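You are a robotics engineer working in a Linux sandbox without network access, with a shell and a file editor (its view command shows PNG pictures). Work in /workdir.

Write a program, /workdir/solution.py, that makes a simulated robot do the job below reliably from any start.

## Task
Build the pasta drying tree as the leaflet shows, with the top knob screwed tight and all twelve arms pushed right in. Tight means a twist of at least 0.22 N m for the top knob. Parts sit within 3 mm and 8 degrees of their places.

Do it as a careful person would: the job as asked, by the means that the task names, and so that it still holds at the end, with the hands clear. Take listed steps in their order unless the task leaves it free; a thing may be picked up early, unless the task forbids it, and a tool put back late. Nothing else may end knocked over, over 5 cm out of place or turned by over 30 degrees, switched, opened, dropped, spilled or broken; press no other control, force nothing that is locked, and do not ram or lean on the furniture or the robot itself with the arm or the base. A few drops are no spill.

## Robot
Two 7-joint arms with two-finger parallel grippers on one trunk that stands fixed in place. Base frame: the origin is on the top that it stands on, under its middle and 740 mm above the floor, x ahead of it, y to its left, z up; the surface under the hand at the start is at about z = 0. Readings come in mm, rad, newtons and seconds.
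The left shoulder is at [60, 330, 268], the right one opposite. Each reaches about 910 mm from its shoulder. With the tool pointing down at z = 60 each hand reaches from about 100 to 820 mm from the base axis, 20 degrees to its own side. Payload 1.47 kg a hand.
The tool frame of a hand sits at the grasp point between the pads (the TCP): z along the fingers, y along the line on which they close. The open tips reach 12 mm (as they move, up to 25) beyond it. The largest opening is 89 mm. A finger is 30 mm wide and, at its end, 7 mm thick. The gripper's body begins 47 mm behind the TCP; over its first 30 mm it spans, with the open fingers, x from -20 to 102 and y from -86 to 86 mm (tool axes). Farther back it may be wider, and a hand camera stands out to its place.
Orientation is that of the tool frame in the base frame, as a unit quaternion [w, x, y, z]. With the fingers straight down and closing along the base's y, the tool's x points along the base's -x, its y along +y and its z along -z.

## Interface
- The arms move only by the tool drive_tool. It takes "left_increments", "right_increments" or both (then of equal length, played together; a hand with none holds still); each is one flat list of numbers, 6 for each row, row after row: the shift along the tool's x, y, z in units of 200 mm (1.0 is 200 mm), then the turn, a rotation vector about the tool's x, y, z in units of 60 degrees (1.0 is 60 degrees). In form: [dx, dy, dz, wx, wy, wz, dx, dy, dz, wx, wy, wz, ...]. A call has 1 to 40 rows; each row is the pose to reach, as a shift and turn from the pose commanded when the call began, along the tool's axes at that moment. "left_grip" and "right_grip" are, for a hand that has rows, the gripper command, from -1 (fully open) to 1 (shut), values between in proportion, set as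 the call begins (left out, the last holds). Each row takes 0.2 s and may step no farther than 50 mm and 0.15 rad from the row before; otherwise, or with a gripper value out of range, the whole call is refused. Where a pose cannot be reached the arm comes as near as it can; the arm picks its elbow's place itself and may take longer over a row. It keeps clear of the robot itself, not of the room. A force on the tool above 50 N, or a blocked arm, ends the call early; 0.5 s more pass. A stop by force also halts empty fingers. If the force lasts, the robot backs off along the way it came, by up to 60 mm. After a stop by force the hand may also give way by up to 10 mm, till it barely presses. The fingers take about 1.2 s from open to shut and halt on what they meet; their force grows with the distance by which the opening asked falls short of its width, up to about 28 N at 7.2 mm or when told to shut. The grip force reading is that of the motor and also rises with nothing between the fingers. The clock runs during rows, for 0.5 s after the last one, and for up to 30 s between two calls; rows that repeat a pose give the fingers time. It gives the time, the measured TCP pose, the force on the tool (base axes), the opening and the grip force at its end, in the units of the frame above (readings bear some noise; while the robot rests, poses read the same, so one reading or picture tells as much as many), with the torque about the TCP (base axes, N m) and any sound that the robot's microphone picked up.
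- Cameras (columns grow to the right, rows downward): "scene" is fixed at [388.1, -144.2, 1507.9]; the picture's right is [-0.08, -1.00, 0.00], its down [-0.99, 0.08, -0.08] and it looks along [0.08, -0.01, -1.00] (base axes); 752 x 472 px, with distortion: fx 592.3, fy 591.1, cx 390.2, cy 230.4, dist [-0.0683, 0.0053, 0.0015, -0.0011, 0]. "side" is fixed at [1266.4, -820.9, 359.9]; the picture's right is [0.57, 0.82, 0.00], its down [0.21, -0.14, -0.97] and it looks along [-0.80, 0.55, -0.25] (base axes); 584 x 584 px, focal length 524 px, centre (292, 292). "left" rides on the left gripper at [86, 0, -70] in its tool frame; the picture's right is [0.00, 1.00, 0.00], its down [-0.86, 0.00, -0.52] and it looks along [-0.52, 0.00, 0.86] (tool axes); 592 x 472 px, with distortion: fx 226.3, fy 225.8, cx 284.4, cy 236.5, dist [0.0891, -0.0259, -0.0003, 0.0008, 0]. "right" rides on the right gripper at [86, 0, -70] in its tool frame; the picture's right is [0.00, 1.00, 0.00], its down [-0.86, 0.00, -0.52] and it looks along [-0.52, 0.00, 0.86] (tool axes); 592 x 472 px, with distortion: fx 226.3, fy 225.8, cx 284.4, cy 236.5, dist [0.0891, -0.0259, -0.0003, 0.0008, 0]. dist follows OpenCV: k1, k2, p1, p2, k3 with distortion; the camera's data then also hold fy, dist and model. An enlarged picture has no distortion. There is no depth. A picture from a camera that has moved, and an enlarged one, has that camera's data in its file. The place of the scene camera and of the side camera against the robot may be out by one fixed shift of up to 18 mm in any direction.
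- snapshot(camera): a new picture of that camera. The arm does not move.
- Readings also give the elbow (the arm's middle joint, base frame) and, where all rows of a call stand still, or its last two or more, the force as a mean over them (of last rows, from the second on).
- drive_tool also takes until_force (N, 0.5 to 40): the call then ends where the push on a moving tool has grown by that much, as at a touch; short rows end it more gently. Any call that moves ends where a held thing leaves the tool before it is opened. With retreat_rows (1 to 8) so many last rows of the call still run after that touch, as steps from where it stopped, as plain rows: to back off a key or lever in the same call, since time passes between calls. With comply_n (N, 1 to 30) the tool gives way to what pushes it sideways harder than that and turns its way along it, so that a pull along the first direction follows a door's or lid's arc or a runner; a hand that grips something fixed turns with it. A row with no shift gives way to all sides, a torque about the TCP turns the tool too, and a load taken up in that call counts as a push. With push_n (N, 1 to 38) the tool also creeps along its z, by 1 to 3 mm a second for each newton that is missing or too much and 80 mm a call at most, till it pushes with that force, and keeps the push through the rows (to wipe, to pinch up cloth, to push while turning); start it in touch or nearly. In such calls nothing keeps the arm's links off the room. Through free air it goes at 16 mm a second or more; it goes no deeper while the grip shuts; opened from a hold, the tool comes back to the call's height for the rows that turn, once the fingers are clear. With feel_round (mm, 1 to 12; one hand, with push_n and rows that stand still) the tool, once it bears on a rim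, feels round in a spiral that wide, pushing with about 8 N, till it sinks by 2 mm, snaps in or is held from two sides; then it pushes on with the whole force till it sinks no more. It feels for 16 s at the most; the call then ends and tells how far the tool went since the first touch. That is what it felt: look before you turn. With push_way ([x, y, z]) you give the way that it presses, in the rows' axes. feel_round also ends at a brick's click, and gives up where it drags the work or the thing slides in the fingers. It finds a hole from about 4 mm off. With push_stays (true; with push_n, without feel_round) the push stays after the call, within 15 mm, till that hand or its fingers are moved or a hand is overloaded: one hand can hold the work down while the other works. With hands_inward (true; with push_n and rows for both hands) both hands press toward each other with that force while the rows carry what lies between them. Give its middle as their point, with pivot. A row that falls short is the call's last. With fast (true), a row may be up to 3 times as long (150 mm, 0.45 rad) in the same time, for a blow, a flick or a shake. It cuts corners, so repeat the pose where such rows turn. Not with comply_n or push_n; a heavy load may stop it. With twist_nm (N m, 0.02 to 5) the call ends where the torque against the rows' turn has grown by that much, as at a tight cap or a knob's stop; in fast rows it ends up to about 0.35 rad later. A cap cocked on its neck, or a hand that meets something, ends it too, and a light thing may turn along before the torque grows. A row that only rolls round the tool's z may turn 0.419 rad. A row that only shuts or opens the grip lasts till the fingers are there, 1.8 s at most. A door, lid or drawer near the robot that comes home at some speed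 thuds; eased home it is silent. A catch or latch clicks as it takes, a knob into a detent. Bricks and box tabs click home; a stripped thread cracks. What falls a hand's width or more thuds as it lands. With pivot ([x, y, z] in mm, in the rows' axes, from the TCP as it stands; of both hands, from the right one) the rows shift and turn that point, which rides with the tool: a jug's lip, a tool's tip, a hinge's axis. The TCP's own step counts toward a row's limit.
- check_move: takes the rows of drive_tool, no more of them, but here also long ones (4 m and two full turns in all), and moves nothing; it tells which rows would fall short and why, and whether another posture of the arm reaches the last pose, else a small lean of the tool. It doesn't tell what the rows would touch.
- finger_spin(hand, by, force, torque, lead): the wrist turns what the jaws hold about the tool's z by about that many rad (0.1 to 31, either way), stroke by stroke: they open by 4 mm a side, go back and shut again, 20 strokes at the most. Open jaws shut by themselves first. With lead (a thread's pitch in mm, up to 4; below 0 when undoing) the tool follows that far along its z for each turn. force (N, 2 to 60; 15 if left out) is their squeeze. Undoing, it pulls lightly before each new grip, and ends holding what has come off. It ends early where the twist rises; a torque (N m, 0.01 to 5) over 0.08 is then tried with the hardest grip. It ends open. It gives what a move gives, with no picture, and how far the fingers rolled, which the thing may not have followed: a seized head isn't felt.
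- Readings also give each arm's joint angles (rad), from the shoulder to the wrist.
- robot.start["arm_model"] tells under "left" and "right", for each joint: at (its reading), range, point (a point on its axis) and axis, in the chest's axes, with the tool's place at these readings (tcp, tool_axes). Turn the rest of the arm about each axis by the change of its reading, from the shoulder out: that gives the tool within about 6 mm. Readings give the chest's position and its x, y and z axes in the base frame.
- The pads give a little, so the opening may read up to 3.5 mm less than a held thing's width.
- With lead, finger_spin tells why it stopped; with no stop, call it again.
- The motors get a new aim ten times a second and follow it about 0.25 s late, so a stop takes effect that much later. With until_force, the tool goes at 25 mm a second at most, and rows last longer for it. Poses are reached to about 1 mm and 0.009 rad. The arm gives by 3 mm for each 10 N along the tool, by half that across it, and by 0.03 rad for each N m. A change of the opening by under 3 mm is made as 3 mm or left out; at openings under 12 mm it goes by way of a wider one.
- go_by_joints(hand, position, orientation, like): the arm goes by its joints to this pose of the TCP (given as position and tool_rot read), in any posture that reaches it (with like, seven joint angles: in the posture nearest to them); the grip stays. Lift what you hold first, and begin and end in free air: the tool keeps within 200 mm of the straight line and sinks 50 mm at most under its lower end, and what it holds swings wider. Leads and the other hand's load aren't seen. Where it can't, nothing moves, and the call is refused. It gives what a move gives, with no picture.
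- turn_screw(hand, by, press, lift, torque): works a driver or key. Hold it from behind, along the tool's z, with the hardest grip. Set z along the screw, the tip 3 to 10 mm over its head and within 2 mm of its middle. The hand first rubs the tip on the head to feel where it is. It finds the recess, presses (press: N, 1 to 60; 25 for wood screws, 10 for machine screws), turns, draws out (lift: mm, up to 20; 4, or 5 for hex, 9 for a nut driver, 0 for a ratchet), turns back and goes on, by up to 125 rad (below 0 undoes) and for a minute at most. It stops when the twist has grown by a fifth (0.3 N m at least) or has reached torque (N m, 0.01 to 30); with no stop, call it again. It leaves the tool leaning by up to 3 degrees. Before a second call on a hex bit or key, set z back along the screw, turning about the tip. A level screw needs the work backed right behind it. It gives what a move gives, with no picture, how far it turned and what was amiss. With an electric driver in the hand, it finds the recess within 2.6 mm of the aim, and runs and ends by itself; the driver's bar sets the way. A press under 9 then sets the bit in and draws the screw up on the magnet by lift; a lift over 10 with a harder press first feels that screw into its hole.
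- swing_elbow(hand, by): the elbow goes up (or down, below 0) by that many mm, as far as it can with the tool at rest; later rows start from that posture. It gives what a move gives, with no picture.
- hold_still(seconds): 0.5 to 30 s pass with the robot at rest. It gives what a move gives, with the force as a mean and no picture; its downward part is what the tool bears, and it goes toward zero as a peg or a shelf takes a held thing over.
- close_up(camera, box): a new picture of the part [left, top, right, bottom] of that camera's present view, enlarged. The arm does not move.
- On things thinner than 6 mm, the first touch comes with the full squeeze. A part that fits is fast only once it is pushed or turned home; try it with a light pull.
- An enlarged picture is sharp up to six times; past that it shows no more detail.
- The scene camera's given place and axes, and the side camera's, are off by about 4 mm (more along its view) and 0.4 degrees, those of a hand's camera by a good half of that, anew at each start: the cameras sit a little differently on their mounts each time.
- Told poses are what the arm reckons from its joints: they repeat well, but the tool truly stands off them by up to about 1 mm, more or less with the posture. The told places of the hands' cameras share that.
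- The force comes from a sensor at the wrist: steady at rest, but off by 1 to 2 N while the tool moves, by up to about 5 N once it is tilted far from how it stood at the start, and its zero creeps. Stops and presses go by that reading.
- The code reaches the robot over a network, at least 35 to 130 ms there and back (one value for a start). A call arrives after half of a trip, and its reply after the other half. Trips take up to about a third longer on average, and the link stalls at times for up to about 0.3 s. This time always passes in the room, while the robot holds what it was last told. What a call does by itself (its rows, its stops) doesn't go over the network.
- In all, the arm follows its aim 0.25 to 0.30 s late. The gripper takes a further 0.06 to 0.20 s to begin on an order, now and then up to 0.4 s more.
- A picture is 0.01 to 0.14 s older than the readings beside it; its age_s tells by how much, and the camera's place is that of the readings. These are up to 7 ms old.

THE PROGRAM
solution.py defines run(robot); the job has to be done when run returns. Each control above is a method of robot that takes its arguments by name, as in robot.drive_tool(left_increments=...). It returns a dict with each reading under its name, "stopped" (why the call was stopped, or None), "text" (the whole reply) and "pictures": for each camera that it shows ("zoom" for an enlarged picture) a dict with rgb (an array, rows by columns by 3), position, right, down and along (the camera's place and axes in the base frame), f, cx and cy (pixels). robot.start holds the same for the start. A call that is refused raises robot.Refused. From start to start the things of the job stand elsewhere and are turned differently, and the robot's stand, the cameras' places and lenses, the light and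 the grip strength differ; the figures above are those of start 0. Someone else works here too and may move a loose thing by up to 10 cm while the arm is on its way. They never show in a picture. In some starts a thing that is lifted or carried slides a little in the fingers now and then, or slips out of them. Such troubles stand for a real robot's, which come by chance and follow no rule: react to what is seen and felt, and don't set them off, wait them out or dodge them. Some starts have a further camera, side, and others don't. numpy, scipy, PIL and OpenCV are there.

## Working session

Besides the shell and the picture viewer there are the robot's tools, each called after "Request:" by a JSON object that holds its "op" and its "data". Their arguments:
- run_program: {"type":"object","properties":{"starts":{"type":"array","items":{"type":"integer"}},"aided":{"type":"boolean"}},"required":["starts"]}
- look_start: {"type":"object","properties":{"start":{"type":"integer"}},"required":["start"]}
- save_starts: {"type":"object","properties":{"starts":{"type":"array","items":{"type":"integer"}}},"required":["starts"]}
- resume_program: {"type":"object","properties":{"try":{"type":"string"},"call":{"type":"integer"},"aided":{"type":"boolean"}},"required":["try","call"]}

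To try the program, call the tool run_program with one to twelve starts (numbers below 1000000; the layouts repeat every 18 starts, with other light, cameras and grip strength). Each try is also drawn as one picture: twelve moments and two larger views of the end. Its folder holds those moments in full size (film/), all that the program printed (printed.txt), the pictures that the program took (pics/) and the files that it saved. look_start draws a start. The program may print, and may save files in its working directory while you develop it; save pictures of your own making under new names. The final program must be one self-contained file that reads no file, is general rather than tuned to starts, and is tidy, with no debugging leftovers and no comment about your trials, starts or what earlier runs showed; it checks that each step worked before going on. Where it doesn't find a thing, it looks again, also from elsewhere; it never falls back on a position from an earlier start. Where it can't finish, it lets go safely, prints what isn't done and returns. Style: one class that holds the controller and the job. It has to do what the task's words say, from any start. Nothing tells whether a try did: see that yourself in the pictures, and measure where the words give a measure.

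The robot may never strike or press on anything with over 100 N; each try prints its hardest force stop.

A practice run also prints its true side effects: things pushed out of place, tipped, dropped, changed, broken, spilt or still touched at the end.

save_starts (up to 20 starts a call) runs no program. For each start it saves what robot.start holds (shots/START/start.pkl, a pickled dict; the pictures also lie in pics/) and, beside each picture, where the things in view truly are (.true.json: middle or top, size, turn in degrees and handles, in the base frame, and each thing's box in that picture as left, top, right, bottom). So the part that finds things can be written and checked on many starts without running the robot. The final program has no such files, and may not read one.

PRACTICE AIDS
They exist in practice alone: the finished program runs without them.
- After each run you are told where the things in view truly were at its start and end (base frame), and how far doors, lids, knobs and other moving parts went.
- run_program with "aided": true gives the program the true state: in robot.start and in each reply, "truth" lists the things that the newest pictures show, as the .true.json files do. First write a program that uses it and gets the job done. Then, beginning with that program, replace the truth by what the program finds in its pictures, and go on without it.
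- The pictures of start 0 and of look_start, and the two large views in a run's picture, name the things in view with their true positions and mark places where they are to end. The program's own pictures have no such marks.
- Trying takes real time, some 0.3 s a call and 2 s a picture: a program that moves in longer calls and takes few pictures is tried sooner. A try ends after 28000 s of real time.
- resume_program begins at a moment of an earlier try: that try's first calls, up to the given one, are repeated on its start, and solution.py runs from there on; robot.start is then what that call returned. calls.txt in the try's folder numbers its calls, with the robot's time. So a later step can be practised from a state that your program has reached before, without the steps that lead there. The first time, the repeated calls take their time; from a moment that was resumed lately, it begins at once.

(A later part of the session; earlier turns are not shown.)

```bash
cd /workdir; cat src/f_job.py
```

```text
    # ----- taking and putting down

    def grips(self, name, T, awkward):
        """Poses of the tool in a loose part's frame; awkward ones serve only to bring the part to a better place."""
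        if name not in RODS:
            return [downward(UP * (GRIPS[name][2] - 12 + 7 * np.sin(lean)), side * 30 * DEG, lean) @ shift(z=-12)
                    for lean in np.array((0, 25, 45) if awkward else (0,)) * DEG for side in range(12)
                    if name != 'foot' or side % 6 in (0, 1, 5)]
        along, above = dict(post=(120, 8), wand=(95, 16), arm=(75, None))[name]
        if awkward:
            below = min(middle(name, T)[2] + 1, bulk(name)[2] + 3)
            return [flip @ rod_grip(along, fingertip(GRIPS[name][0]) * np.cos(lean) + 12 * np.sin(lean) - below, lean)
                    for lean in np.array((0, 25, 45)) * DEG for flip in (np.eye(4), shift(z=2 * along) @ turn(y=np.pi))]
        if name == 'arm':
            return [flip @ shift(z=-11 * (self.setbacks % 2)) @ ARM_GRIP for flip in (np.eye(4), END_FOR_END)]
        return [rod_grip(along, max(above, 27 - middle(name, T)[2]), lean * DEG) for lean in (40, 30, 50)]

    def best_grip(self, hand, part, awkward, things=None):
        """The cost of the best way in which a hand can take a part, and that grip."""
        name, T, _ = part
        width, rated = GRIPS[name][1], []
        others = np.array([capsule(*other[:2]) for other in self.loose if other is not part] + [np.r_[[-1e4] * 6, 0]])
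        tips = [(x, side * (width / 2 + 5), fingertip(width) - 5) for x in (-9, 0, 9) for side in (1, -1)]
        for i, grip in enumerate(self.grips(name, T, awkward)):
            at = put(T @ grip, tips)
            cost = (max(0, 13 - capsule_gaps(at, others).min()) / 3) ** 2
            if awkward:
                cost += 4 * (1 + (T @ grip)[2, 2]) * (1 + 3 * (name in RODS))
            elif name in ('post', 'wand'):
                cost += 3 * (i > 0)
            if name not in RODS:
                cost += 2 * (self.bare[cells_under(at)] <= 0).mean()
            rated.append((cost + self.effort(hand, [short_of(name, T @ grip, 70), T @ grip], things=things, width=width), grip))
        return min(rated, key=lambda option: option[0])

    def hover(self, hand, part, grip):
        """Brings the open hand over a part and measures that part."""
        name, T, _ = part
        above = short_of(name, T @ grip, 70)
        view = [np.r_[middle(name, T), put(above, CAMERA[:3, 3]), 70]]
        if self.opening(hand) > GRIPS[name][1] + 20:
            self.grip([hand], GRIPS[name][1])
        self.reach(hand, [above, T @ grip], view, width=GRIPS[name][1])
        self.move({hand: above}, width=GRIPS[name][1], rest=2)
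        return self.measure(hand, part)

    def straddle(self, hand, name, goal, leeway):
        """Brings the open fingers round a part; tells whether they came near enough to goal. If not, they draw back."""
        self.move({hand: short_of(name, goal, 42)})
        if not self.lower(hand, goal, 5):
            self.rise([hand], 1.5)
        there = np.linalg.norm((self.tool(hand) - goal)[:3, 3]) < leeway
        if not there:
            self.move({hand: short_of(name, goal, 42)}, rest=0)
        return there

    def take(self, hand, part, awkward):
        """Takes the part under the hand, with the grip that is nearest to the hand's pose."""
        name, T, _ = part
        goal = min((T @ grip for grip in self.grips(name, T, awkward)),
                   key=lambda G: np.linalg.norm(offset(inv(self.tool(hand)) @ G)[3:]))
        if name not in RODS:
            goal = pose(put(goal, 12 * UP), self.tool(hand)[:3, :3]) @ shift(z=-12)
        # A rack's rail beside a stray arm may stop the fingers; then they try farther along it.
        tries = [(0, 6)] + [(32, 6), (-32, 6), (55, 6), (-55, 6), (0, 9)] * (awkward and name == 'arm')
        there = any(self.straddle(hand, name, shift(*along * T[:3, 2]) @ goal, leeway) for along, leeway in tries)
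        if there:
            self.grip([hand], 0, 2)
        self.log('take', hand, name, offset(inv(goal) @ self.tool(hand))[:3], self.opening(hand))  #D
        self.forget(part)
        if not there or abs(self.opening(hand) - GRIPS[name][0]) > 3.5:
            self.grip([hand], GRIPS[name][1])
            self.move({hand: short_of(name, goal, 80)})
            self.suspect(middle(name, T), 130)
            self.phantoms.append((name, middle(name, T)))
            raise RuntimeError(f'the {hand} hand did not get hold of the {name}')
        if name == 'arm' and T[:3, 2] @ goal[:3, 0] > 0:
            T = T @ END_FOR_END
        hold, self.source[hand], self.passing[hand] = inv(self.tool(hand)) @ T, T, awkward and name != 'foot'
        centre = (0, 0, np.clip(inv(hold)[2, 3], 0, length(name)))
        self.held[hand] = name, shift(y=-put(hold, centre)[1]) @ hold
        if name not in RODS:
            self.bare[np.linalg.norm(MAP - T[:3, 3], axis=2) < bulk(name)[2] + 20] = 2
        if name != 'foot':
            self.rise([hand], 12, 6)
            self.move({hand: short_of(name, self.tool(hand), 70)}, rest=0)
            self.still_holds(hand)

    def let_go(self, hand, back=0., up=75.):
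        """Opens the fingers and takes them clear: back along themselves, then up."""
        self.grip([hand], GRIPS[self.held[hand][0]][1], 1)
        self.held[hand] = None
        if back:
            self.move({hand: self.tool(hand) @ shift(z=-back)}, 15, 0)
        self.rise([hand], up, 15)

    def put_away(self, hand, user, avoid=None):
        """Lays the held part where the hand named user can take it well: an arm into a rack, if one has room."""
        def way(T):
            return [shift(z=80) @ T @ inv(hold), T @ inv(hold)]

        name, hold = self.held[hand]
        options = [(15, self.source[hand])] + [(0, T) for T in self.handy_places({hand, user}, name, avoid)]
        between_rails = name == 'arm' and abs(put(inv(hold), 18 * UP)[2] - 75) < 28
        for slot in self.slots * bool(between_rails):
            cost = self.best_grip(user, (name, slot, 0), False)[0] + self.crowding(middle(name, slot)) - 16
            options += [(cost, slot), (cost, slot @ END_FOR_END)]
        place = min(options, key=lambda option: option[0] + self.effort(hand, way(option[1])))[1]
        self.log('put_away', hand, user, name, middle(name, place))  #D
        self.reach(hand, way(place))
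        self.check_hold(hand)
        goal = place @ inv(self.held[hand][1])
        self.move({hand: shift(z=30) @ goal})
        self.lower(hand, shift(z=-1.5) @ goal, 3)
        self.let_go(hand)
        self.note(name, place, 2.)
        self.slots = [T for T in self.slots if np.linalg.norm(middle('arm', T) - middle(name, place)) > 15]

    def crowding(self, places):
        """How much the tree, once it has its arms, is in the way of a hand at some places."""
        return 0. if self.tree is None else np.maximum(0, 300 - np.linalg.norm((places - self.tree[:3, 3])[..., :2], axis=-1)) / 10

    def free_room(self, ignore=()):
        """For each cell of the map, the radius of the bare table around it, if some parts were gone."""
        bare, taken = self.bare > 0, np.zeros(MAP_SHAPE[:2], bool)
        for part in self.loose:
            gaps = capsule_gaps(MAP, capsule(*part[:2])[None] * (1, 1, 0, 1, 1, 0, 1))
            if any(part is gone for gone in ignore):
                bare |= gaps < 28
            else:
                taken |= gaps < 4
        if self.tree is not None:
            taken |= np.linalg.norm(MAP - self.tree[:3, 3] * (1, 1, 0), axis=2) < 110
        bare = ndimage.median_filter(bare & ~taken, 3) & ndimage.binary_erosion(self.table, iterations=2)
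        return ndimage.distance_transform_edt(bare) * MAP_CELL

    def handy_places(self, hands, name, avoid):
        """Some poses on the bare table for a part, well within the reach of some hands."""
        free = self.free_room() > (38 if name in RODS else 52)
        if avoid is not None:
            free &= np.linalg.norm(MAP - avoid, axis=2) > (200 if name in RODS else 140)
        spots, places = MAP[free], []
        cost = np.max([np.abs(np.linalg.norm((spots - SHOULDER[hand])[:, :2], axis=1) - 420) for hand in hands], 0)
        cost += np.maximum(0, 200 - spots[:, 0]) + self.crowding(spots) * (20 if name in RODS else 5)
        for at in spots[np.argsort(cost + 80 * self.random.random(len(cost)))]:
            for angle in np.arange(6) * 60 * DEG + self.random.random():
                T = (level(at + bulk(name)[2] * UP, heading(angle)) @ shift(z=-length(name) / 2) if name in RODS
                     else shift(*at) @ turn(z=angle))
                places += [T] * bool(free[cells_under(put(T, np.linspace(0, length(name), 9)[:, None] * UP))].all())
            if len(places) >= 24:
                break
        return places

    def holder(self, name):
        return next((hand for hand in HANDS if self.held[hand] and self.held[hand][0] == name), None)

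    def best_take(self, part, awkward, later=None):
        """Cost, hand and grip of the best way to take a part; later tells each hand's cost of what follows."""
        options = [(cost + (later[hand] if later else 0), hand, grip) for hand in HANDS if not self.held[hand]
                   for cost, grip in [self.best_grip(hand, part, awkward)]]
        self.log('  takes', part[0], awkward, later, [(h, round(c, 1)) for c, h, _ in options])  #D
        return min(options, key=lambda option: option[0], default=(np.inf, None, None))

    def pick_up(self, part, awkward, later=None):
        """Takes a part with the hand that suits it best, and returns that hand."""
        cost, hand, grip = self.best_take(part, awkward, later)
        if cost == np.inf:
            self.forget(part)
            self.suspect(middle(*part[:2]), 130)
            raise RuntimeError(f'the {part[0]} is out of reach')
        self.take(hand, self.hover(hand, part, grip), awkward)
        return hand

    # ----- the foot and the trunk

    def movable(self):
        """The parts that may be laid elsewhere to make room for the foot: those that lie flat on the table."""
        return [part for part in self.loose if part[0] not in RODS or part[0] == 'arm' and middle(*part[:2])[2] < 9]

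    def choose_site(self, foot):
        """A place for the tree at which the hands can face each other, away from the shoulders and the rods."""
        def apart(point):
            return np.linalg.norm((places - point)[:, :2], axis=1)

        def beyond(value, scale):
            return (np.maximum(0, value) / scale) ** 2

        here, room = foot[1][:3, 3] * (1, 1, 0), self.free_room(self.movable())
        places, room = np.vstack([here, MAP[room > 82]]), np.r_[99, room[room > 82]]
        obstacles = sum(in_the_way(part, places) for part in self.movable() if part is not foot)
        toil = ((apart(here) > 0) * (2.5 + apart(here) / 400 + obstacles + beyond(97 - room, 6))
                + sum(beyond(330 - apart(SHOULDER[hand]), 25) for hand in HANDS)
                + sum(np.maximum(0, 240 - apart(middle(name, T))) / {'arm': 120, 'wand': 80}.get(name, np.inf)
                      for name, T, _ in self.loose))
        x, y = places[:, 0], np.abs(places[:, 1])
        guess = toil + beyond(330 - x, 70) + beyond(x - 480, 60) + beyond(y - 230, 70)
        rated = []
        for i in np.argsort(guess):
            if len(rated) < 12 and all(np.linalg.norm(places[i] - place) > 35 for _, place in rated):
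                rated.append((1.5 * self.facing_costs(places[i]).min() + toil[i], places[i]))
                self.log('site', places[i], rated[-1][0], toil[i], room[i])  #D
                if min(cost for cost, _ in rated) < guess[i] + 1:
                    break
        cost, site = min(rated, key=lambda option: option[0])
        if cost > 18 and self.setbacks < 2:
            self.suspect((300, 0, 0), 300)
            self.glance(self.unseen * self.table * (self.bare <= 0))
            raise RuntimeError('no good place for the tree is known')
        return site

    def place_foot(self):
        """Leaves the foot where it is or, if the tree could not be built there, brings it to a better place."""
        if not self.holder('foot'):
            foot = self.find('foot')
            self.site = self.choose_site(foot)
            if np.linalg.norm(self.site[:2] - foot[1][:2, 3]) < 1:
                self.forget(foot)
                self.tree = foot[1]
                return
            for part in self.movable():
                if part is not foot and in_the_way(part, self.site[None]):
                    hand = self.pick_up(part, True)
                    self.put_away(hand, hand, self.site)
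            later = {hand: min(self.effort(hand, [downward(self.site + z * UP, side) for z in (110, 45)]) for side in range(6))
                     for hand in HANDS}
            self.pick_up(self.find('foot'), True, later)
        hand = self.holder('foot')
        self.carry_foot(hand)
        T = self.tool(hand) @ self.held[hand][1]
        self.let_go(hand)
        foot = self.measure(hand, ('foot', shift(*T[:2, 3]) @ turn(z=bearing(T[:3, 0])), 1))
        if np.linalg.norm(foot[1][:3, 3] - self.site) > 15:
            raise RuntimeError('the foot did not get to its place')
        self.forget(foot)
        self.tree = foot[1]

    def carry_foot(self, hand):
        """Carries the heavy foot to the site, upright and low over the table, and sets it down."""
        def carried(spin):
            return [shift(*place + height * UP) @ turn(z=angle) @ shift(*-here) @ self.tool(hand)
                    for place, angle in zip(way, np.linspace(0, spin, len(way)))]

        def leeway(spin):
            Q, least = self.joints(hand)[None], 1.
            for T in carried(spin)[2::3]:
                Q, there = follow(hand, Q, T)
                least = min(least, joint_room(Q).min() if there[0] else -1, Q[0, 3] - .4)
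            return min(least, .5) - abs(spin) / 20

        here = (self.tool(hand) @ self.held[hand][1])[:3, 3] * (1, 1, 0)
        posts = np.array([(0, 0, 0, 0, 0, 0, 55)] + [np.r_[np.tile(SHOULDER[h] * (1, 1, 0), 2), 64] for h in HANDS])
        ways = [np.vstack([np.linspace(here, via, 12, False), np.linspace(via, self.site, 24)])
                for via in [(2 * here + self.site) / 3] + [here + 150 * heading(k * 15 * DEG) for k in range(24)]]
        way = max(ways, key=lambda way: min(capsule_gaps(way[3:], posts).min(), 110)
                  - np.linalg.norm(np.diff(way, axis=0), axis=1).sum() / 100)
        height = 8 if (self.free_room()[cells_under(way)] > 80).all() else 40
        rows = carried(max(np.arange(-120, 121, 30) * DEG, key=leeway))
        self.make_way(OTHER[hand], np.array([np.r_[place, place + 400 * UP, 130] for place in way[::5]]))
        self.rise([hand], height, 5)
        for first in range(0, 36, 9):
            self.still_holds(hand)
            if not self.drive({hand: rows[first:first + 9]}):
                break
        self.still_holds(hand)
        self.lower(hand, shift(z=-height - 3) @ self.tool(hand), 14)

    def gather(self):
        """Lays the parts nearer that the tree, once it stands, would keep the hands from."""
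        def shut_out(part):
            things = envelope(self.tree, 2 * (part[0] == 'arm' and not self.crowding(middle(*part[:2]))))
            return not any(self.best_grip(hand, part, awkward, things)[0] < 16 for hand in HANDS for awkward in (False, True))

        for part in list(self.loose):
            if self.setbacks < 3 and part[2] > .6 and shut_out(part) and self.best_take(part, True)[0] < np.inf:
                hand = self.pick_up(part, True)
                self.put_away(hand, hand)
        self.gathered = True

    def seatings(self, name, hold):
        """For each turn in which a part fits: that turn, and the tool's poses on the way there."""
        entry = 44 if name in RODS else 294
        heights = np.array([entry + (60 if name in RODS else 65), entry + 30, SEATS[name][2, 3] + 6 * (name == 'cherry')])
        count = 6 if name in ('post', 'cherry', 'walnut') else 12
        for spin in np.arange(count) * 2 * np.pi / count:
            poses = [self.tree @ shift(SEATS[name][0, 3], 0, z) @ turn(z=spin) @ inv(hold) for z in heights]
            after = [shift(z=-55)] * (name in RODS) + [turn(z=roll) for roll in (1.2, 0, -1.2)] * (name == 'knob')
            yield spin, poses + [poses[-1] @ T for T in after]

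    def best_seating(self, hand, name, hold):
        """Cost, turn and tool poses of the best way to fit a part; the wand's fingers have to pass the post."""
        options = [(self.effort(hand, poses, load=(name, hold), things=self.standing()[int(name not in RODS):])
                    + 6 * max(0, .3 + poses[-1][:3, 2] @ self.tree[:3, 0]) * (name == 'wand'), spin, poses)
                   for spin, poses in self.seatings(name, hold)]
        return min(options, key=lambda option: option[0])

    def over_tree(self):
        """The space that a hand needs over the tree, as capsules."""
        return [np.r_[put(self.tree, [300 * UP, 500 * UP]).ravel(), 125]]

    def mount_part(self, name):
        """Puts one of the trunk's parts in its place. The knob stays in the fingers."""
        later = {hand: self.best_seating(hand, name, inv(self.grips(name, shift(z=22), False)[0]))[0] for hand in HANDS}
        user = min(HANDS, key=later.get)
        if not self.holder(name):
            part = self.find(name)
            if self.best_take(part, False, later)[0] > self.best_take(part, True)[0] + later[user] + 6:
                self.put_away(self.pick_up(part, True), user)
            self.pick_up(self.find(name), False, later)
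        hand = self.holder(name)
        hold = self.held[hand][1]
        _, spin, poses = self.best_seating(hand, name, hold)
        entry = shift(SEATS[name][0, 3], 0, 44 if name in RODS else 294)
        view = [np.r_[put(self.tree @ entry, (0, 0, 0)), put(poses[0], CAMERA[:3, 3]), 50]] + self.over_tree()
        self.passing[hand] = self.setbacks % 2 == 1
        self.reach(hand, poses, view, things=self.standing()[int(name not in RODS):])
        if name == 'knob':
            self.screw(hand, self.free_roll(hand, -1))
            spin = bearing((inv(self.tree) @ self.tool(hand) @ hold)[:3, 0])
        aim, beyond = self.aim_part(hand, entry, spin)
        if not any(self.slide_in(hand, shift(*aside * beyond) @ aim) for aside in (0, 2.3, -2.3, 4.6, -4.6)):
            self.rise([hand], 60, 15)
            raise RuntimeError(f'the {name} does not go in')
        self.passing[hand] = False
        if name in RODS:
            self.drop_rod(hand)
        elif name != 'knob':
            self.let_go(hand, up=365 - self.tool(hand)[2, 3])
        self.fitted.append(name)

    def aim_part(self, hand, entry, spin):
        """Holds a part over its place. Returns its pose as it enters, and the way in which the camera is least sure."""
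        name, hold = self.held[hand]
        frame = self.tree @ entry
        self.go({hand: frame @ shift(z=14 if name in RODS else 65) @ turn(z=spin) @ inv(hold)}, 15)
        if name == 'post':
            shapes, shown, sigma = [(SHAPES['foot'], inv(entry))], (26, -26, 4), [6, 6, .5, 1e-4, 1e-4, .08]
        elif name == 'wand':
            shapes, shown, sigma = [(CUP, shift(z=-26))], (20, -26, 4), [4, 4, .5, 1e-4, 1e-4, 1e-4]
        else:
            shapes, shown, sigma = [(self.stack(185), inv(entry))], (30, -75, 4), [4, 4, .5, .01, .01, .05]
        picture = self.check_hold(hand, put(frame, np.vstack([rim(shown[0], False, 8)[0] + z * UP for z in shown[1:]])))
        frame = self.locate(hand, picture, shapes, frame, sigma)[0]
        if name != 'wand':
            self.tree = frame @ inv(entry)
            self.tree[2, 3] = 0
        return frame @ turn(z=spin), unit((frame - picture['eye'])[:3, 3] * (1, 1, 0))

    def slide_in(self, hand, frame):
        """Lowers the held part from the pose at which it enters; tells whether it went in. If not, it is lifted again."""
        name, hold = self.held[hand]
        self.move({hand: frame @ shift(z=10) @ inv(hold)}, 15, 0)
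        self.move({hand: frame @ shift(z=4) @ inv(hold)}, 4)
        self.tare([hand])
        seat = SEATS[name][2, 3] - (44 if name in RODS else 294) + {'cherry': 6, 'knob': 7.5}.get(name, 0)
        frames, holds = {hand: frame}, {hand: hold}
        for _ in range(4):
            careful = (0, 100) if name in RODS + ('knob',) else (-seat - 16, 100)
            self.lower(hand, frames[hand] @ shift(z=seat - 2 * (name != 'cherry')) @ inv(hold), 5, careful)
            self.still_holds(hand)
            height = (inv(frame) @ self.tool(hand) @ hold)[2, 3]
            self.log('seat', name, height, height - seat, self.force(hand))  #D
            if name == 'knob':
                return self.start_thread(hand)
            if height < (-7 if name == 'post' else seat + 2.5):
                return True
            if not self.wriggle(frames, holds, height - 2.5):
                break
        self.rise([hand], 6 - self.press(frames, holds, 0)[0][0], 5)
        return False

    def wriggle(self, frames, holds, floor):
        """Turns a part that is stuck to and fro under a light push; tells whether it sank to floor."""
        hand, = frames
        twists = [side * (base + step) for base in range(0, 6 + 12 * min(self.setbacks, 2), 6)
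                  for side in (1, -1) for step in (3, 6)]
        for change in np.diff([0] + twists) * DEG:
            if self.press(frames, holds, 6, floor)[0][0] < floor:
                return True
            turned = frames[hand] @ turn(z=change)
            self.move({hand: turned @ inv(frames[hand]) @ self.tool(hand)})
            frames[hand] = turned
        return self.press(frames, holds, 6, floor)[0][0] < floor

    def drop_rod(self, hand):
        """Lets the post or the wand, which a firm grip may jam, slide home by its weight, and makes sure that it did."""
        name, gripping = self.held[hand][0], self.tool(hand)
        seat = self.tree @ SEATS[name]
        self.grip([hand], GRIPS[name][0] + 6, 2)
        self.let_go(hand, 55, 40)
        picture = self.picture(hand, put(seat, [(x, y, z) for x in (-20, 20) for y in (-20, 20) for z in (15, .9 * length(name))]))
        x, share = fit(lambda x: [(SHAPES[name], seat @ nudge(x), picture)], [2, 2, 8, .02, .02, .05])
        self.log('stands', name, x[:3], np.degrees(x[3:]), share)  #D
        self.draw(picture, [(SHAPES[name], seat @ nudge(x))])  #D
        if share[0] < .4:
            self.suspect(self.tree[:3, 3], 250)
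            raise RuntimeError(f'the {name} does not stand')
        if name == 'post' and x[2] > 4:
            self.move({hand: gripping @ shift(z=-40)})
            self.move({hand: gripping}, 10)
            self.grip([hand], 0, 1)
            self.held[hand] = name, inv(self.tool(hand)) @ seat @ nudge(x)
            self.rise([hand], 60, 8)
            raise RuntimeError('the post is stuck')

    def free_roll(self, hand, side):
        """How far the tool can roll to one side, with the arm, which swings along, clear of everything."""
        things, other = self.standing(), self.as_capsules(OTHER[hand], self.joints(OTHER[hand]))
        Q, angle = self.joints(hand)[None], 0.
        least = min(10, self.clearance(hand, Q, things, other, 0, True)[0] - 5)
        while side * (Q[0] * MIRROR[hand])[6] < 2.2 and abs(angle) < 6:
            Q, there = follow(hand, Q, self.tool(hand) @ turn(z=angle + side * .15))
            if not there[0] or joint_room(Q).min() < .1 or self.clearance(hand, Q, things, other, 0, True)[0] < least:
                break
            angle += side * .15
        return angle

    def screw(self, hand, angle, lead=0., rest=0, **options):
        """Turns the tool clockwise about the tree's axis and lowers it along a thread; tells whether it got there."""
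        angles = np.linspace(0, -angle, int(abs(angle) / .14) + 2)[1:]
        rows = [self.tree @ shift(z=lead * a / (2 * np.pi)) @ turn(z=a) @ inv(self.tree) @ self.tool(hand) for a in angles]
        return self.drive({hand: rows + rows[-1:] * rest}, **options)

    def bear_down(self, hand, force):
        """Pushes what the hand holds straight down with a force."""
        self.press({hand: shift(*self.tool(hand)[:3, 3])}, {hand: pose(R=self.tool(hand)[:3, :3].T)}, force)

    def start_thread(self, hand):
        """Gives the knob a first turn, and tells by a light pull whether its thread has caught."""
        self.bear_down(hand, 4)
        self.screw(hand, self.free_roll(hand, 1), PITCH, twist_nm=.15)
        self.bear_down(hand, 0)
        self.move({hand: shift(z=3) @ self.tool(hand)}, 3, 3)
        caught = (self.force(hand) - self.zero[hand])[2] < -.9
        self.log('thread', self.force(hand) - self.zero[hand], self.tool(hand)[:3, 3], self.joints(hand))  #D
        self.rise([hand], -3 if caught else 6, 3)
        if not caught:
            self.screw(hand, self.free_roll(hand, -1), twist_nm=.15)
        return caught

    def screw_knob(self):
        """Turns the knob down in strokes till it is tight. Bearing down on it keeps the foot from turning along."""
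        def twist():
            return self.now[hand + '_torque'][2] - free

        hand = self.holder('knob')
        if not hand:
            self.fitted.remove('knob')
            raise RuntimeError('the knob is gone')
        for _ in range(40):
            self.grip([hand], 48)
            T, back = self.tool(hand), self.free_roll(hand, -1)
            centred = downward(np.r_[self.tree[:2, 3], T[2, 3]], bearing(T[:3, 0]))
            self.move({hand: centred}, rest=0)
            self.drive({hand: [self.tool(hand) @ turn(z=a) for a in np.linspace(0, back, int(abs(back) / .4) + 2)[1:]]})
            self.tare([hand])
            free = self.now[hand + '_torque'][2]
            self.grip([hand], 0, 1)
            self.still_holds(hand)
            ran = self.screw(hand, self.free_roll(hand, 1), PITCH, twist_nm=.12)
            self.log('stroke', self.tool(hand)[:3, 3], self.joints(hand), self.force(hand), round(twist(), 3), self.opening(hand), ran)  #D
            if not ran:
                self.bear_down(hand, 8)
                twists = []
                while len(twists) < 20 and max(twists, default=0) < .3:
                    self.screw(hand, .03, rest=2)
                    twists.append(twist())
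                self.log('twists', np.array(twists), self.force(hand), self.tool(hand)[:3, 3])  #D
                if max(twists) > .26:
                    self.tight = True
                    self.let_go(hand, up=60)
                    return
        raise RuntimeError('the knob does not get tight')
```

```bash
cd /workdir; cat src/h_main.py src/d_robot.py
```

```text
    # ----- the whole job

    def prepare(self):
        """Raises the hands, measures their cameras, maps the room and looks for the parts."""
        if self.room is None:
            goals = {}
            for hand in HANDS:
                out = (self.tool(hand)[:3, 3] - SHOULDER[hand]) * (1, 1, 0)
                goals[hand] = pose(SHOULDER[hand] * (1, 1, 0) + unit(out) * min(np.linalg.norm(out), 560)
                                   + (430 + 30 * self.setbacks) * UP, self.tool(hand)[:3, :3])
            self.move(goals, 35, width=90)
            for hand in HANDS:
                self.calibrate(hand)
            for hand in HANDS:
                self.chart(hand, min((self.tool(hand) @ shift(y=y) for y in (90, -90)),
                                     key=lambda T: np.linalg.norm(T[:3, 3] - SHOULDER[hand])))
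        self.search({name: 12 if name == 'arm' else 1 for name in LOOKS}, 10, .6)
        self.log('loose', sorted((name, middle(name, T).round().tolist(), round(c, 2)) for name, T, c in self.loose))  #D
        self.ready = True

    def steps_left(self):
        """What remains to be done, in the leaflet's order: words and action for each step."""
        steps = [('look for the parts', self.prepare)] * (not self.ready)
        steps += [('stand the foot', self.place_foot)] * (self.tree is None)
        steps += [('bring far parts nearer', self.gather)] * (not self.gathered)
        steps += [(f'fit the {name}', partial(self.mount_part, name)) for name in SEATS if name not in self.fitted]
        steps += [('screw the knob tight', self.screw_knob)] * (not self.tight)
        loose = sum(not self.arms.get(hole) for hole in range(12))
        return steps + [(f'push in {loose} arms', self.fit_pair)] * bool(loose)

    def build(self):
        """Works through the steps. One that fails is tried again, several times."""
        while self.steps_left() and self.setbacks < 7:
            words, step = self.steps_left()[0]
            self.checkpoint(words)  #D
            try:
                for hand in (hand for hand in HANDS if self.held[hand] and self.passing[hand]):
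                    self.put_away(hand, hand)
                step()
                self.setbacks, self.dead_ends = 0, []
            except (RuntimeError, self.robot.Refused) as trouble:
                print(f'Could not {words}: {trouble}')
                self.setbacks += 1
        self.finish()
        if self.steps_left():
            print('Not done:', '; '.join(words for words, _ in self.steps_left()))
        else:
            print('The tree is built.')

    def finish(self):
        """Puts down what the hands still hold and takes them clear."""
        for hand in HANDS:
            for _ in range(3):
                try:
                    if self.held[hand] and self.held[hand][0] in self.fitted + ['foot']:
                        self.let_go(hand)
                    elif self.held[hand]:
                        self.put_away(hand, hand)
                    if self.tree is not None:
                        self.make_way(hand, np.array([np.r_[self.tree[:3, 3], put(self.tree, 200 * UP), 170]]))
                    break
                except (RuntimeError, self.robot.Refused) as trouble:
                    print(f'Could not clear the {hand} hand: {trouble}')


def run(robot):
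    TreeBuilder(robot).build()


class TreeBuilder:
    """Drives the robot and builds the tree. A step that fails raises RuntimeError and can be tried again."""

    def __init__(self, robot):
        self.robot = robot
        self.now = robot.start
        self.random = np.random.default_rng(0)
        self.lens, self.mount = {}, {}  # for each hand: a whole picture of its camera, and that camera's place
        self.held = dict.fromkeys(HANDS)  # name and pose in the tool frame
        self.source = {}  # where each hand took its part
        self.passing = {}  # for each hand: does it hold its part only to lay it elsewhere
        self.zero = {}  # each hand's force reading in free air
        self.cloud = np.zeros((0, 3))  # points of the room
        self.known = np.zeros(MAP_SHAPE[:2], bool)  # cells that the robot has been over
        self.room = None  # the distance to the nearest furniture, for each cell and height
        self.table = np.zeros(MAP_SHAPE[:2], bool)
        self.bare = np.zeros(MAP_SHAPE[:2], int)  # above 0 where most pictures showed nothing but table
        self.unseen = np.ones(MAP_SHAPE[:2])
        self.loose = []  # name, pose and certainty of the parts on the table
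        self.phantoms = []  # name and place of sightings that a closer look did not bear out
        self.slots = []  # empty places in the racks
        self.ready, self.gathered, self.setbacks = False, False, 0
        self.dead_ends = []  # postures to which no way was found during the present step
        self.site = self.ease = None  # where the tree is to stand, and the costs of the facings there
        self.tree = None  # the foot's frame, once it stands where the tree is built
        self.fitted, self.tight = [], False
        self.arms = {}  # for each filled hole: is its arm right in

    # ----- readings and plain moves

    def call(self, name, **arguments):
        reply = getattr(self.robot, name)(**arguments)
        if 'left_position' in reply:
            self.now = reply
        return reply

    def tool(self, hand):
        w, x, y, z = self.now[hand + '_tool_rot']
        return pose(self.now[hand + '_position'], Rotation.from_quat([x, y, z, w]).as_matrix())

    def joints(self, hand):
        return np.array(self.now[hand + '_joint angles'])

    def force(self, hand):
        return np.array(self.now[hand + '_force'])

    def opening(self, hand):
        return self.now[hand + '_opening']

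    def drive(self, rows, width=None, **options):
        """Plays equally long lists of tool poses, one for each hand given; tells whether they ran to their end."""
        for first in range(0, len(next(iter(rows.values()))), 40):
            arguments = dict(options)
            for hand, poses in rows.items():
                steps = [offset(inv(self.tool(hand)) @ T) / np.repeat([200, 60 * DEG], 3) for T in poses[first:first + 40]]
                arguments[hand + '_increments'] = np.ravel(steps).tolist()
                if width is not None:
                    arguments[hand + '_grip'] = float(np.clip(1 - width / 44.6, -1, 1))
            reply = self.call('drive_tool', **arguments)
            if reply['stopped'] or 'out of reach' in reply['text']:
                return False
        return True

    def move(self, goals, step=25., rest=1, **options):
        """Moves the tools straight to their goals, then rests for some rows."""
        ways = {hand: offset(inv(self.tool(hand)) @ T) for hand, T in goals.items()}
        n = 1 + int(max(max(np.linalg.norm(v[:3]) / step, np.linalg.norm(v[3:]) / .1) for v in ways.values()))
        return self.drive({hand: [self.tool(hand) @ nudge(v * min(i / n, 1)) for i in range(1, n + 1 + rest)]
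                           for hand, v in ways.items()}, **options)

    def go(self, goals, step=25., **options):
        """A move that has to arrive."""
        self.move(goals, step, **options)
        for hand, T in goals.items():
            if np.abs(offset(inv(T) @ self.tool(hand)) * np.repeat([1, 100], 3)).max() > 5:
                raise RuntimeError(f'the {hand} hand did not get to its place')

    def rise(self, hands, height, step=25., **options):
        return self.move({hand: shift(z=height) @ self.tool(hand) for hand in hands}, step, 0, **options)

    def grip(self, hands, width, rest=0):
        self.drive({hand: [self.tool(hand)] * (1 + rest) for hand in hands}, width)

    def lower(self, hand, goal, force, careful=(0, 12)):
        """Goes to goal till the tool meets something, slowest within the given distances from it; tells if it got there."""
        start, rows = self.tool(hand), []
        way = offset(inv(goal) @ start)
        whole = left = np.linalg.norm(way[:3])
        while left > 0:
            left = max(0, left - (2 if careful[0] <= left - 2 <= careful[1] else 5))
            rows.append(goal @ nudge(way * left / whole))
        return self.drive({hand: rows + [goal]}, until_force=force)

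    def tare(self, hands):
        self.grip(hands, None, 2)
        self.zero.update({hand: self.force(hand) for hand in hands})

    def press(self, frames, holds, force, floor=-np.inf):
        """Feeds parts into holes in short steps, giving way sideways, till they push with a force; below 0 it pulls.

        Each hand's frame has z out of its hole, and its hold is the part's pose in the tool frame. Two hands are
        kept in balance. It also ends where the sum of the parts' z sinks to floor. Returns these z and the pushes."""
        hands = list(frames)
        for step in range(40):
            errors = np.array([offset(inv(frames[hand]) @ self.tool(hand) @ holds[hand]) for hand in hands])
            felt = np.array([(self.force(hand) - self.zero[hand]) @ frames[hand][:3, :3] for hand in hands])
            heights, pushes = errors[:, 2], felt[:, 2]
            self.log('   ', force, errors[:, :3].ravel().round(1), np.degrees(errors[:, 3:]).ravel().round(1), felt.ravel().round(1))  #D
            if step == 0:
                first = heights
            if force > 0:
                drifts = pushes.min() > 25 and np.ptp(heights - first) > 8
                there = pushes.min() > force - 1 or heights.sum() < floor or np.abs(felt[:, :2]).max() > 12 or drifts
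            else:
                there = pushes.max() < force + 1 or (heights - first).max() > 13
            if there or (step and self.now['stopped']):
                break
            advance = np.clip(.55 * (np.clip(force, pushes.max() - 7, pushes.min() + 4) - pushes), -4, 2.2)
            if force > 0 and pushes.min() < .8:
                advance = np.where(pushes > 1.4, .55 * (1.4 - pushes), advance)
            if force > 0 and pushes.max() < 2:
                advance[heights < heights.max() - 4] = 0
                advance /= 5 if np.abs(errors[:, :2]).max() > 1.2 and step % 3 < 2 else 1
            slack = np.sign(felt[:, :2]) * np.maximum(np.abs(felt[:, :2]) - .6, 0) * (pushes < 8)[:, None]
            rows = {}
            for hand, error, aside, ahead in zip(hands, errors, .25 * slack, advance):
                goal = nudge(np.r_[.4 * error[:2] + aside, error[2] - ahead, .4 * error[3:]])
                rows[hand] = [frames[hand] @ goal @ inv(holds[hand])] * 2
                frames[hand] = frames[hand] @ shift(*aside)
            self.drive(rows)
        return heights, pushes

    # ----- keeping clear

    def balls(self, hand, Q, width=None, load=None):
        """Centres and radii of balls that cover the arm, its fingers and what they carry."""
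        half = (self.opening(hand) if width is None else width) / 2
        fingers = [(7, 0, side * y, z, r) for side in (1, -1)
                   for y, z, r in ((half + 3, 6, 16), (half + 16, -22, 20), (half / 2 + 36, -48, 20))]
        table = np.vstack([ARM_BALLS * [1, 1, MIRROR[hand][0], 1, 1], fingers])
        load = load or self.held[hand]
        if load:
            name, hold = load
            shell = cover(name)
            table = np.vstack([table, np.c_[np.full(len(shell), 7), put(hold, shell[:, :3]), shell[:, 3]]])
        P, R = link_frames(hand, Q)
        link = table[:, 0].astype(int)
        return P[:, link] + np.einsum('nkij,kj->nki', R[:, link], table[:, 1:4]), table[:, 4]

    def as_capsules(self, hand, q, **hand_state):
        centres, radii = self.balls(hand, q, **hand_state)
        return np.c_[centres[0], centres[0], radii]

    def clearance(self, hand, Q, things, other, floor=45., working=False, **hand_state):
        """The least gap of each posture to the room, the things, the other arm and the arm's own root.

        At work the fingers and their load may come close to the table and the things."""
        centres, radii = self.balls(hand, Q, **hand_state)
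        body = len(ARM_BALLS)
        near = slice(4, body if working else None)
        gaps = [capsule_gaps(centres[:, 4:], other) - radii[4:] - 15,
                capsule_gaps(centres[:, 4:], MAST) - radii[4:] - (0 if working else 8),
                capsule_gaps(centres[:, near], things) - radii[near] if len(things) else np.full((len(centres), 1), 999.),
                centres[:, near, 2][:, 5:] - radii[near][5:] - floor,
                (np.linalg.norm(centres[:, 17:, None] - centres[:, None, :9], axis=3) - radii[17:, None]
                 - radii[:9]).min(2) - 10]
        if self.room is not None:
            cells = ((centres[:, 5:] - MAP_CORNER) / MAP_CELL).reshape(-1, 3).T
            free = ndimage.map_coordinates(self.room, cells, order=1, mode='nearest').reshape(len(centres), -1) - radii[5:]
            free[:, :2] *= 3  # next to the shoulder a small gap is enough
            gaps.append(free)
        return np.min([gap.min(1) for gap in gaps], 0)

    def postures(self, hand, poses, things=None, other=None, floors=None, samples=90, **hand_state):
        """Rates the ways to pass through some tool poses: the first in free air, the others at work.

        Returns the costs and, for each way, its posture at every pose; the cheapest way comes first."""
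        things = self.standing() if things is None else things
        other = self.as_capsules(OTHER[hand], self.joints(OTHER[hand]))[:4] if other is None else other
        Q = solve_joints(hand, poses[0], samples)
        Q = Q[(link_frames(hand, Q)[0][:, 3, 2] > 300) & (joint_room(Q).min(1) > .12)]
        ways, cost = Q[:, None], np.zeros(len(Q))
        for i, T in enumerate(poses):
            if not len(ways):
                break
            Q, there = follow(hand, ways[:, -1], T)
            gap = self.clearance(hand, Q, things, other, floors[i] if floors else 30 * (i == 0), i > 0, **hand_state)
            elbow = link_frames(hand, Q)[0][:, 3, 2]
            strain = (25 * (np.maximum(0, .55 - joint_room(Q)) ** 2).sum(1) + 12 * np.maximum(0, 1.1 - Q[:, 3]) ** 2
                      + (np.maximum(0, 40 - gap) / 18) ** 2 + (560 - elbow) / 90 + np.abs(Q - ways[:, -1]).max(1) ** 2)
            ok = there & (gap > 6) & (joint_room(Q).min(1) > .12) & (Q[:, 3] > .65)
            ways, cost = np.concatenate([ways, Q[:, None]], 1)[ok], np.maximum(cost, strain)[ok]
        order = np.argsort(cost)
        return cost[order], ways[order, 1:]

    def route(self, hand, goal, floor, most):
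        """A list of postures from the present one to goal, with straight free legs between them, or None."""
        start, things = self.joints(hand), self.standing()
        other = self.as_capsules(OTHER[hand], self.joints(OTHER[hand]))
        ends = self.clearance(hand, [start, goal], things, other, floor)

        def free(a, b):
            Q = np.linspace(a, b, int(np.abs(b - a).max() / .025) + 2)
            # The margin shrinks toward the two ends, down to what they have themselves.
            margin = np.minimum(ends[0] - 1 + 60 * np.abs(Q - start).max(1), ends[1] - 1 + 60 * np.abs(Q - goal).max(1))
            return (self.clearance(hand, Q, things, other, floor) > np.minimum(margin, most)).all()

        def escapes(q):
            T = tool_pose(hand, q)
            for back, rise in ((0, 130), (70, 0), (60, 100), (140, 40), (0, 260)):
                Q, there = follow(hand, q[None], shift(z=rise) @ T @ shift(z=-back))
                if there[0] and joint_room(Q).min() > .05 and free(q, Q[0]):
                    yield Q[0], 0

        if ends[1] < -10:
            return None
        if free(start, goal):
            return [start, goal]
        trees = [[(start, None), *escapes(start)], [(goal, None), *escapes(goal)]]
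        links = [(i, j) for i in range(len(trees[0])) for j in range(len(trees[1]))]
        link = next((pair for pair in links if free(trees[0][pair[0]][0], trees[1][pair[1]][0])), None)
        for attempt in range(900):
            if link:
                break
            side = attempt % 2
            spread = .5 + min(attempt / 200, 1.5)
            target = np.clip(start + (goal - start) * self.random.random() + self.random.normal(0, spread, 7),
                             LOWEST + .1, HIGHEST - .1)
            i = int(np.argmin([np.linalg.norm(q - target) for q, _ in trees[side]]))
            q = trees[side][i][0]
            new = q + (target - q) * min(1, .7 / np.linalg.norm(target - q))
            if link_frames(hand, new)[0][0, 3, 2] < 300 or not free(q, new):
                continue
            trees[side].append((new, i))
            j = int(np.argmin([np.linalg.norm(q - new) for q, _ in trees[1 - side]]))
            if free(new, trees[1 - side][j][0]):
                link = (j, len(trees[1]) - 1) if side else (len(trees[0]) - 1, j)
        if not link:
            return None
        halves = []
        for tree, i in zip(trees, link):
            halves.append([])
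            while i is not None:
                q, i = tree[i]
                halves[-1].append(q)
        path, short = halves[0][::-1] + halves[1], [start]
        while len(path) > 1:
            path = path[next(i for i in range(len(path) - 1, 0, -1) if i == 1 or free(path[0], path[i])):]
            short.append(path[0])
        return short

    def swing(self, hand, q):
        """Takes the arm by its joints to a posture close by; tells whether it got there."""
        T, came = tool_pose(hand, q), self.joints(hand)
        x, y, z, w = Rotation.from_matrix(T[:3, :3]).as_quat().tolist()
        try:
            reply = self.call('go_by_joints', hand=hand, position=T[:3, 3].tolist(), orientation=[w, x, y, z], like=q.tolist())
        except self.robot.Refused:
            return False
        if self.held[hand]:
            self.still_holds(hand)
        if reply['stopped'] and 'left the tool' not in reply['text']:
            self.move({hand: tool_pose(hand, .3 * came + .7 * self.joints(hand))})
            raise RuntimeError(f'the {hand} arm met something')
        return np.abs(self.joints(hand) - q).max() < .35

    def travel(self, hand, goal, floor=45.):
        """Takes the arm to the posture goal through free air; tells whether it got there."""
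        for stride in (1., .5, .25):
            path = self.route(hand, goal, floor, 28) or self.route(hand, goal, floor, 10)
            if path is None:
                break
            if all(self.swing(hand, q) for a, b in zip(path, path[1:])
                   for q in np.linspace(a, b, int(np.abs(b - a).max() / stride) + 2)[1:]):
                return True
        self.log('no route', hand, goal, path is None)  #D
        self.dead_ends.append((hand, goal))
        return False

    def distinct(self, hand, cost, ways, most, inertia=.12):
        """Some clearly different ways that are cheap and near to the arm's posture, with their costs."""
        if not len(cost):
            return cost, ways
        cost, chosen = cost + inertia * ((ways[:, 0] - self.joints(hand)) ** 2).sum(1), []
        cost += 5 * sum(np.abs(ways[:, 0] - q).max(1) < .5 for other, q in self.dead_ends if other == hand)
        for i in np.argsort(cost):
            if len(chosen) < most and all(np.abs(ways[i, 0] - ways[j, 0]).max() > .2 + 1.5 / most for j in chosen):
                chosen.append(i)
        return cost[chosen], ways[chosen]

    def make_way(self, hand, zone, margin=45):
        """Takes an arm out of a zone of capsules, unless it is clear of it."""
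        def gaps(Q):
            centres, radii = self.balls(hand, Q)
            return (capsule_gaps(centres[:, 4:], zone) - radii[4:] + 15 * (np.arange(4, len(radii)) < 7)).min(1)

        if gaps(self.joints(hand))[0] > margin:
            return
        other = self.as_capsules(OTHER[hand], self.joints(OTHER[hand]))
        outward = np.sign(SHOULDER[hand][1])
        options = [self.postures(hand, [downward(SHOULDER[hand] + radius * heading(outward * way * DEG) + rise * UP, side * DEG)],
                                 other=other, samples=30)
                   for radius, rise in ((260, 260), (400, 220)) for way in (-10, 20, 50, 80) for side in (0, 120, 240)]
        cost, ways = (np.concatenate(part) for part in zip(*options))
        if len(cost):
            cost = cost + (np.maximum(0, margin + 80 - gaps(ways[:, 0])) / 40) ** 2
            any(self.travel(hand, way[0]) for way in self.distinct(hand, cost, ways, 3)[1])

    def enter(self, hand, way, view=()):
        """Takes the arm to the first posture of a way, with the other arm clear of that way and of a view."""
        zone = np.vstack([self.as_capsules(hand, q) for q in way] + list(view))
        self.make_way(OTHER[hand], zone, 30)
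        if self.travel(hand, way[0]):
            return True
        passage = [self.as_capsules(hand, q) for q in np.linspace(self.joints(hand), way[0], 6)]
        self.make_way(OTHER[hand], np.vstack([zone] + passage), 120)
        return self.travel(hand, way[0])

    def try_reach(self, hand, poses, view=(), **options):
        """Takes the tool to the first of the poses, in a posture from which it can pass through the others."""
        return any(self.enter(hand, way, view) for way in self.distinct(hand, *self.postures(hand, poses, **options), 3)[1])

    def reach(self, hand, poses, view=(), **options):
        """The same, where it has to get there."""
        if not self.try_reach(hand, poses, view, **options):
            raise RuntimeError(f'the {hand} hand found no way')

    def effort(self, hand, poses, **options):
        """The cost of the best way through some poses, from where the arm is."""
        return min(self.distinct(hand, *self.postures(hand, poses, samples=45, **options), 1)[0], default=np.inf)

    def standing(self):
        """Capsules for as much of the tree as is built."""
        if self.tree is None:
            return np.zeros((0, 7))
        return np.array([capsule(name, self.tree @ SEATS[name]) for name in self.fitted]
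                        + [capsule('arm', self.tree @ hole_frame(hole) @ shift(z=HOME + 3)) for hole in self.arms]
                        ).reshape(-1, 7)
```

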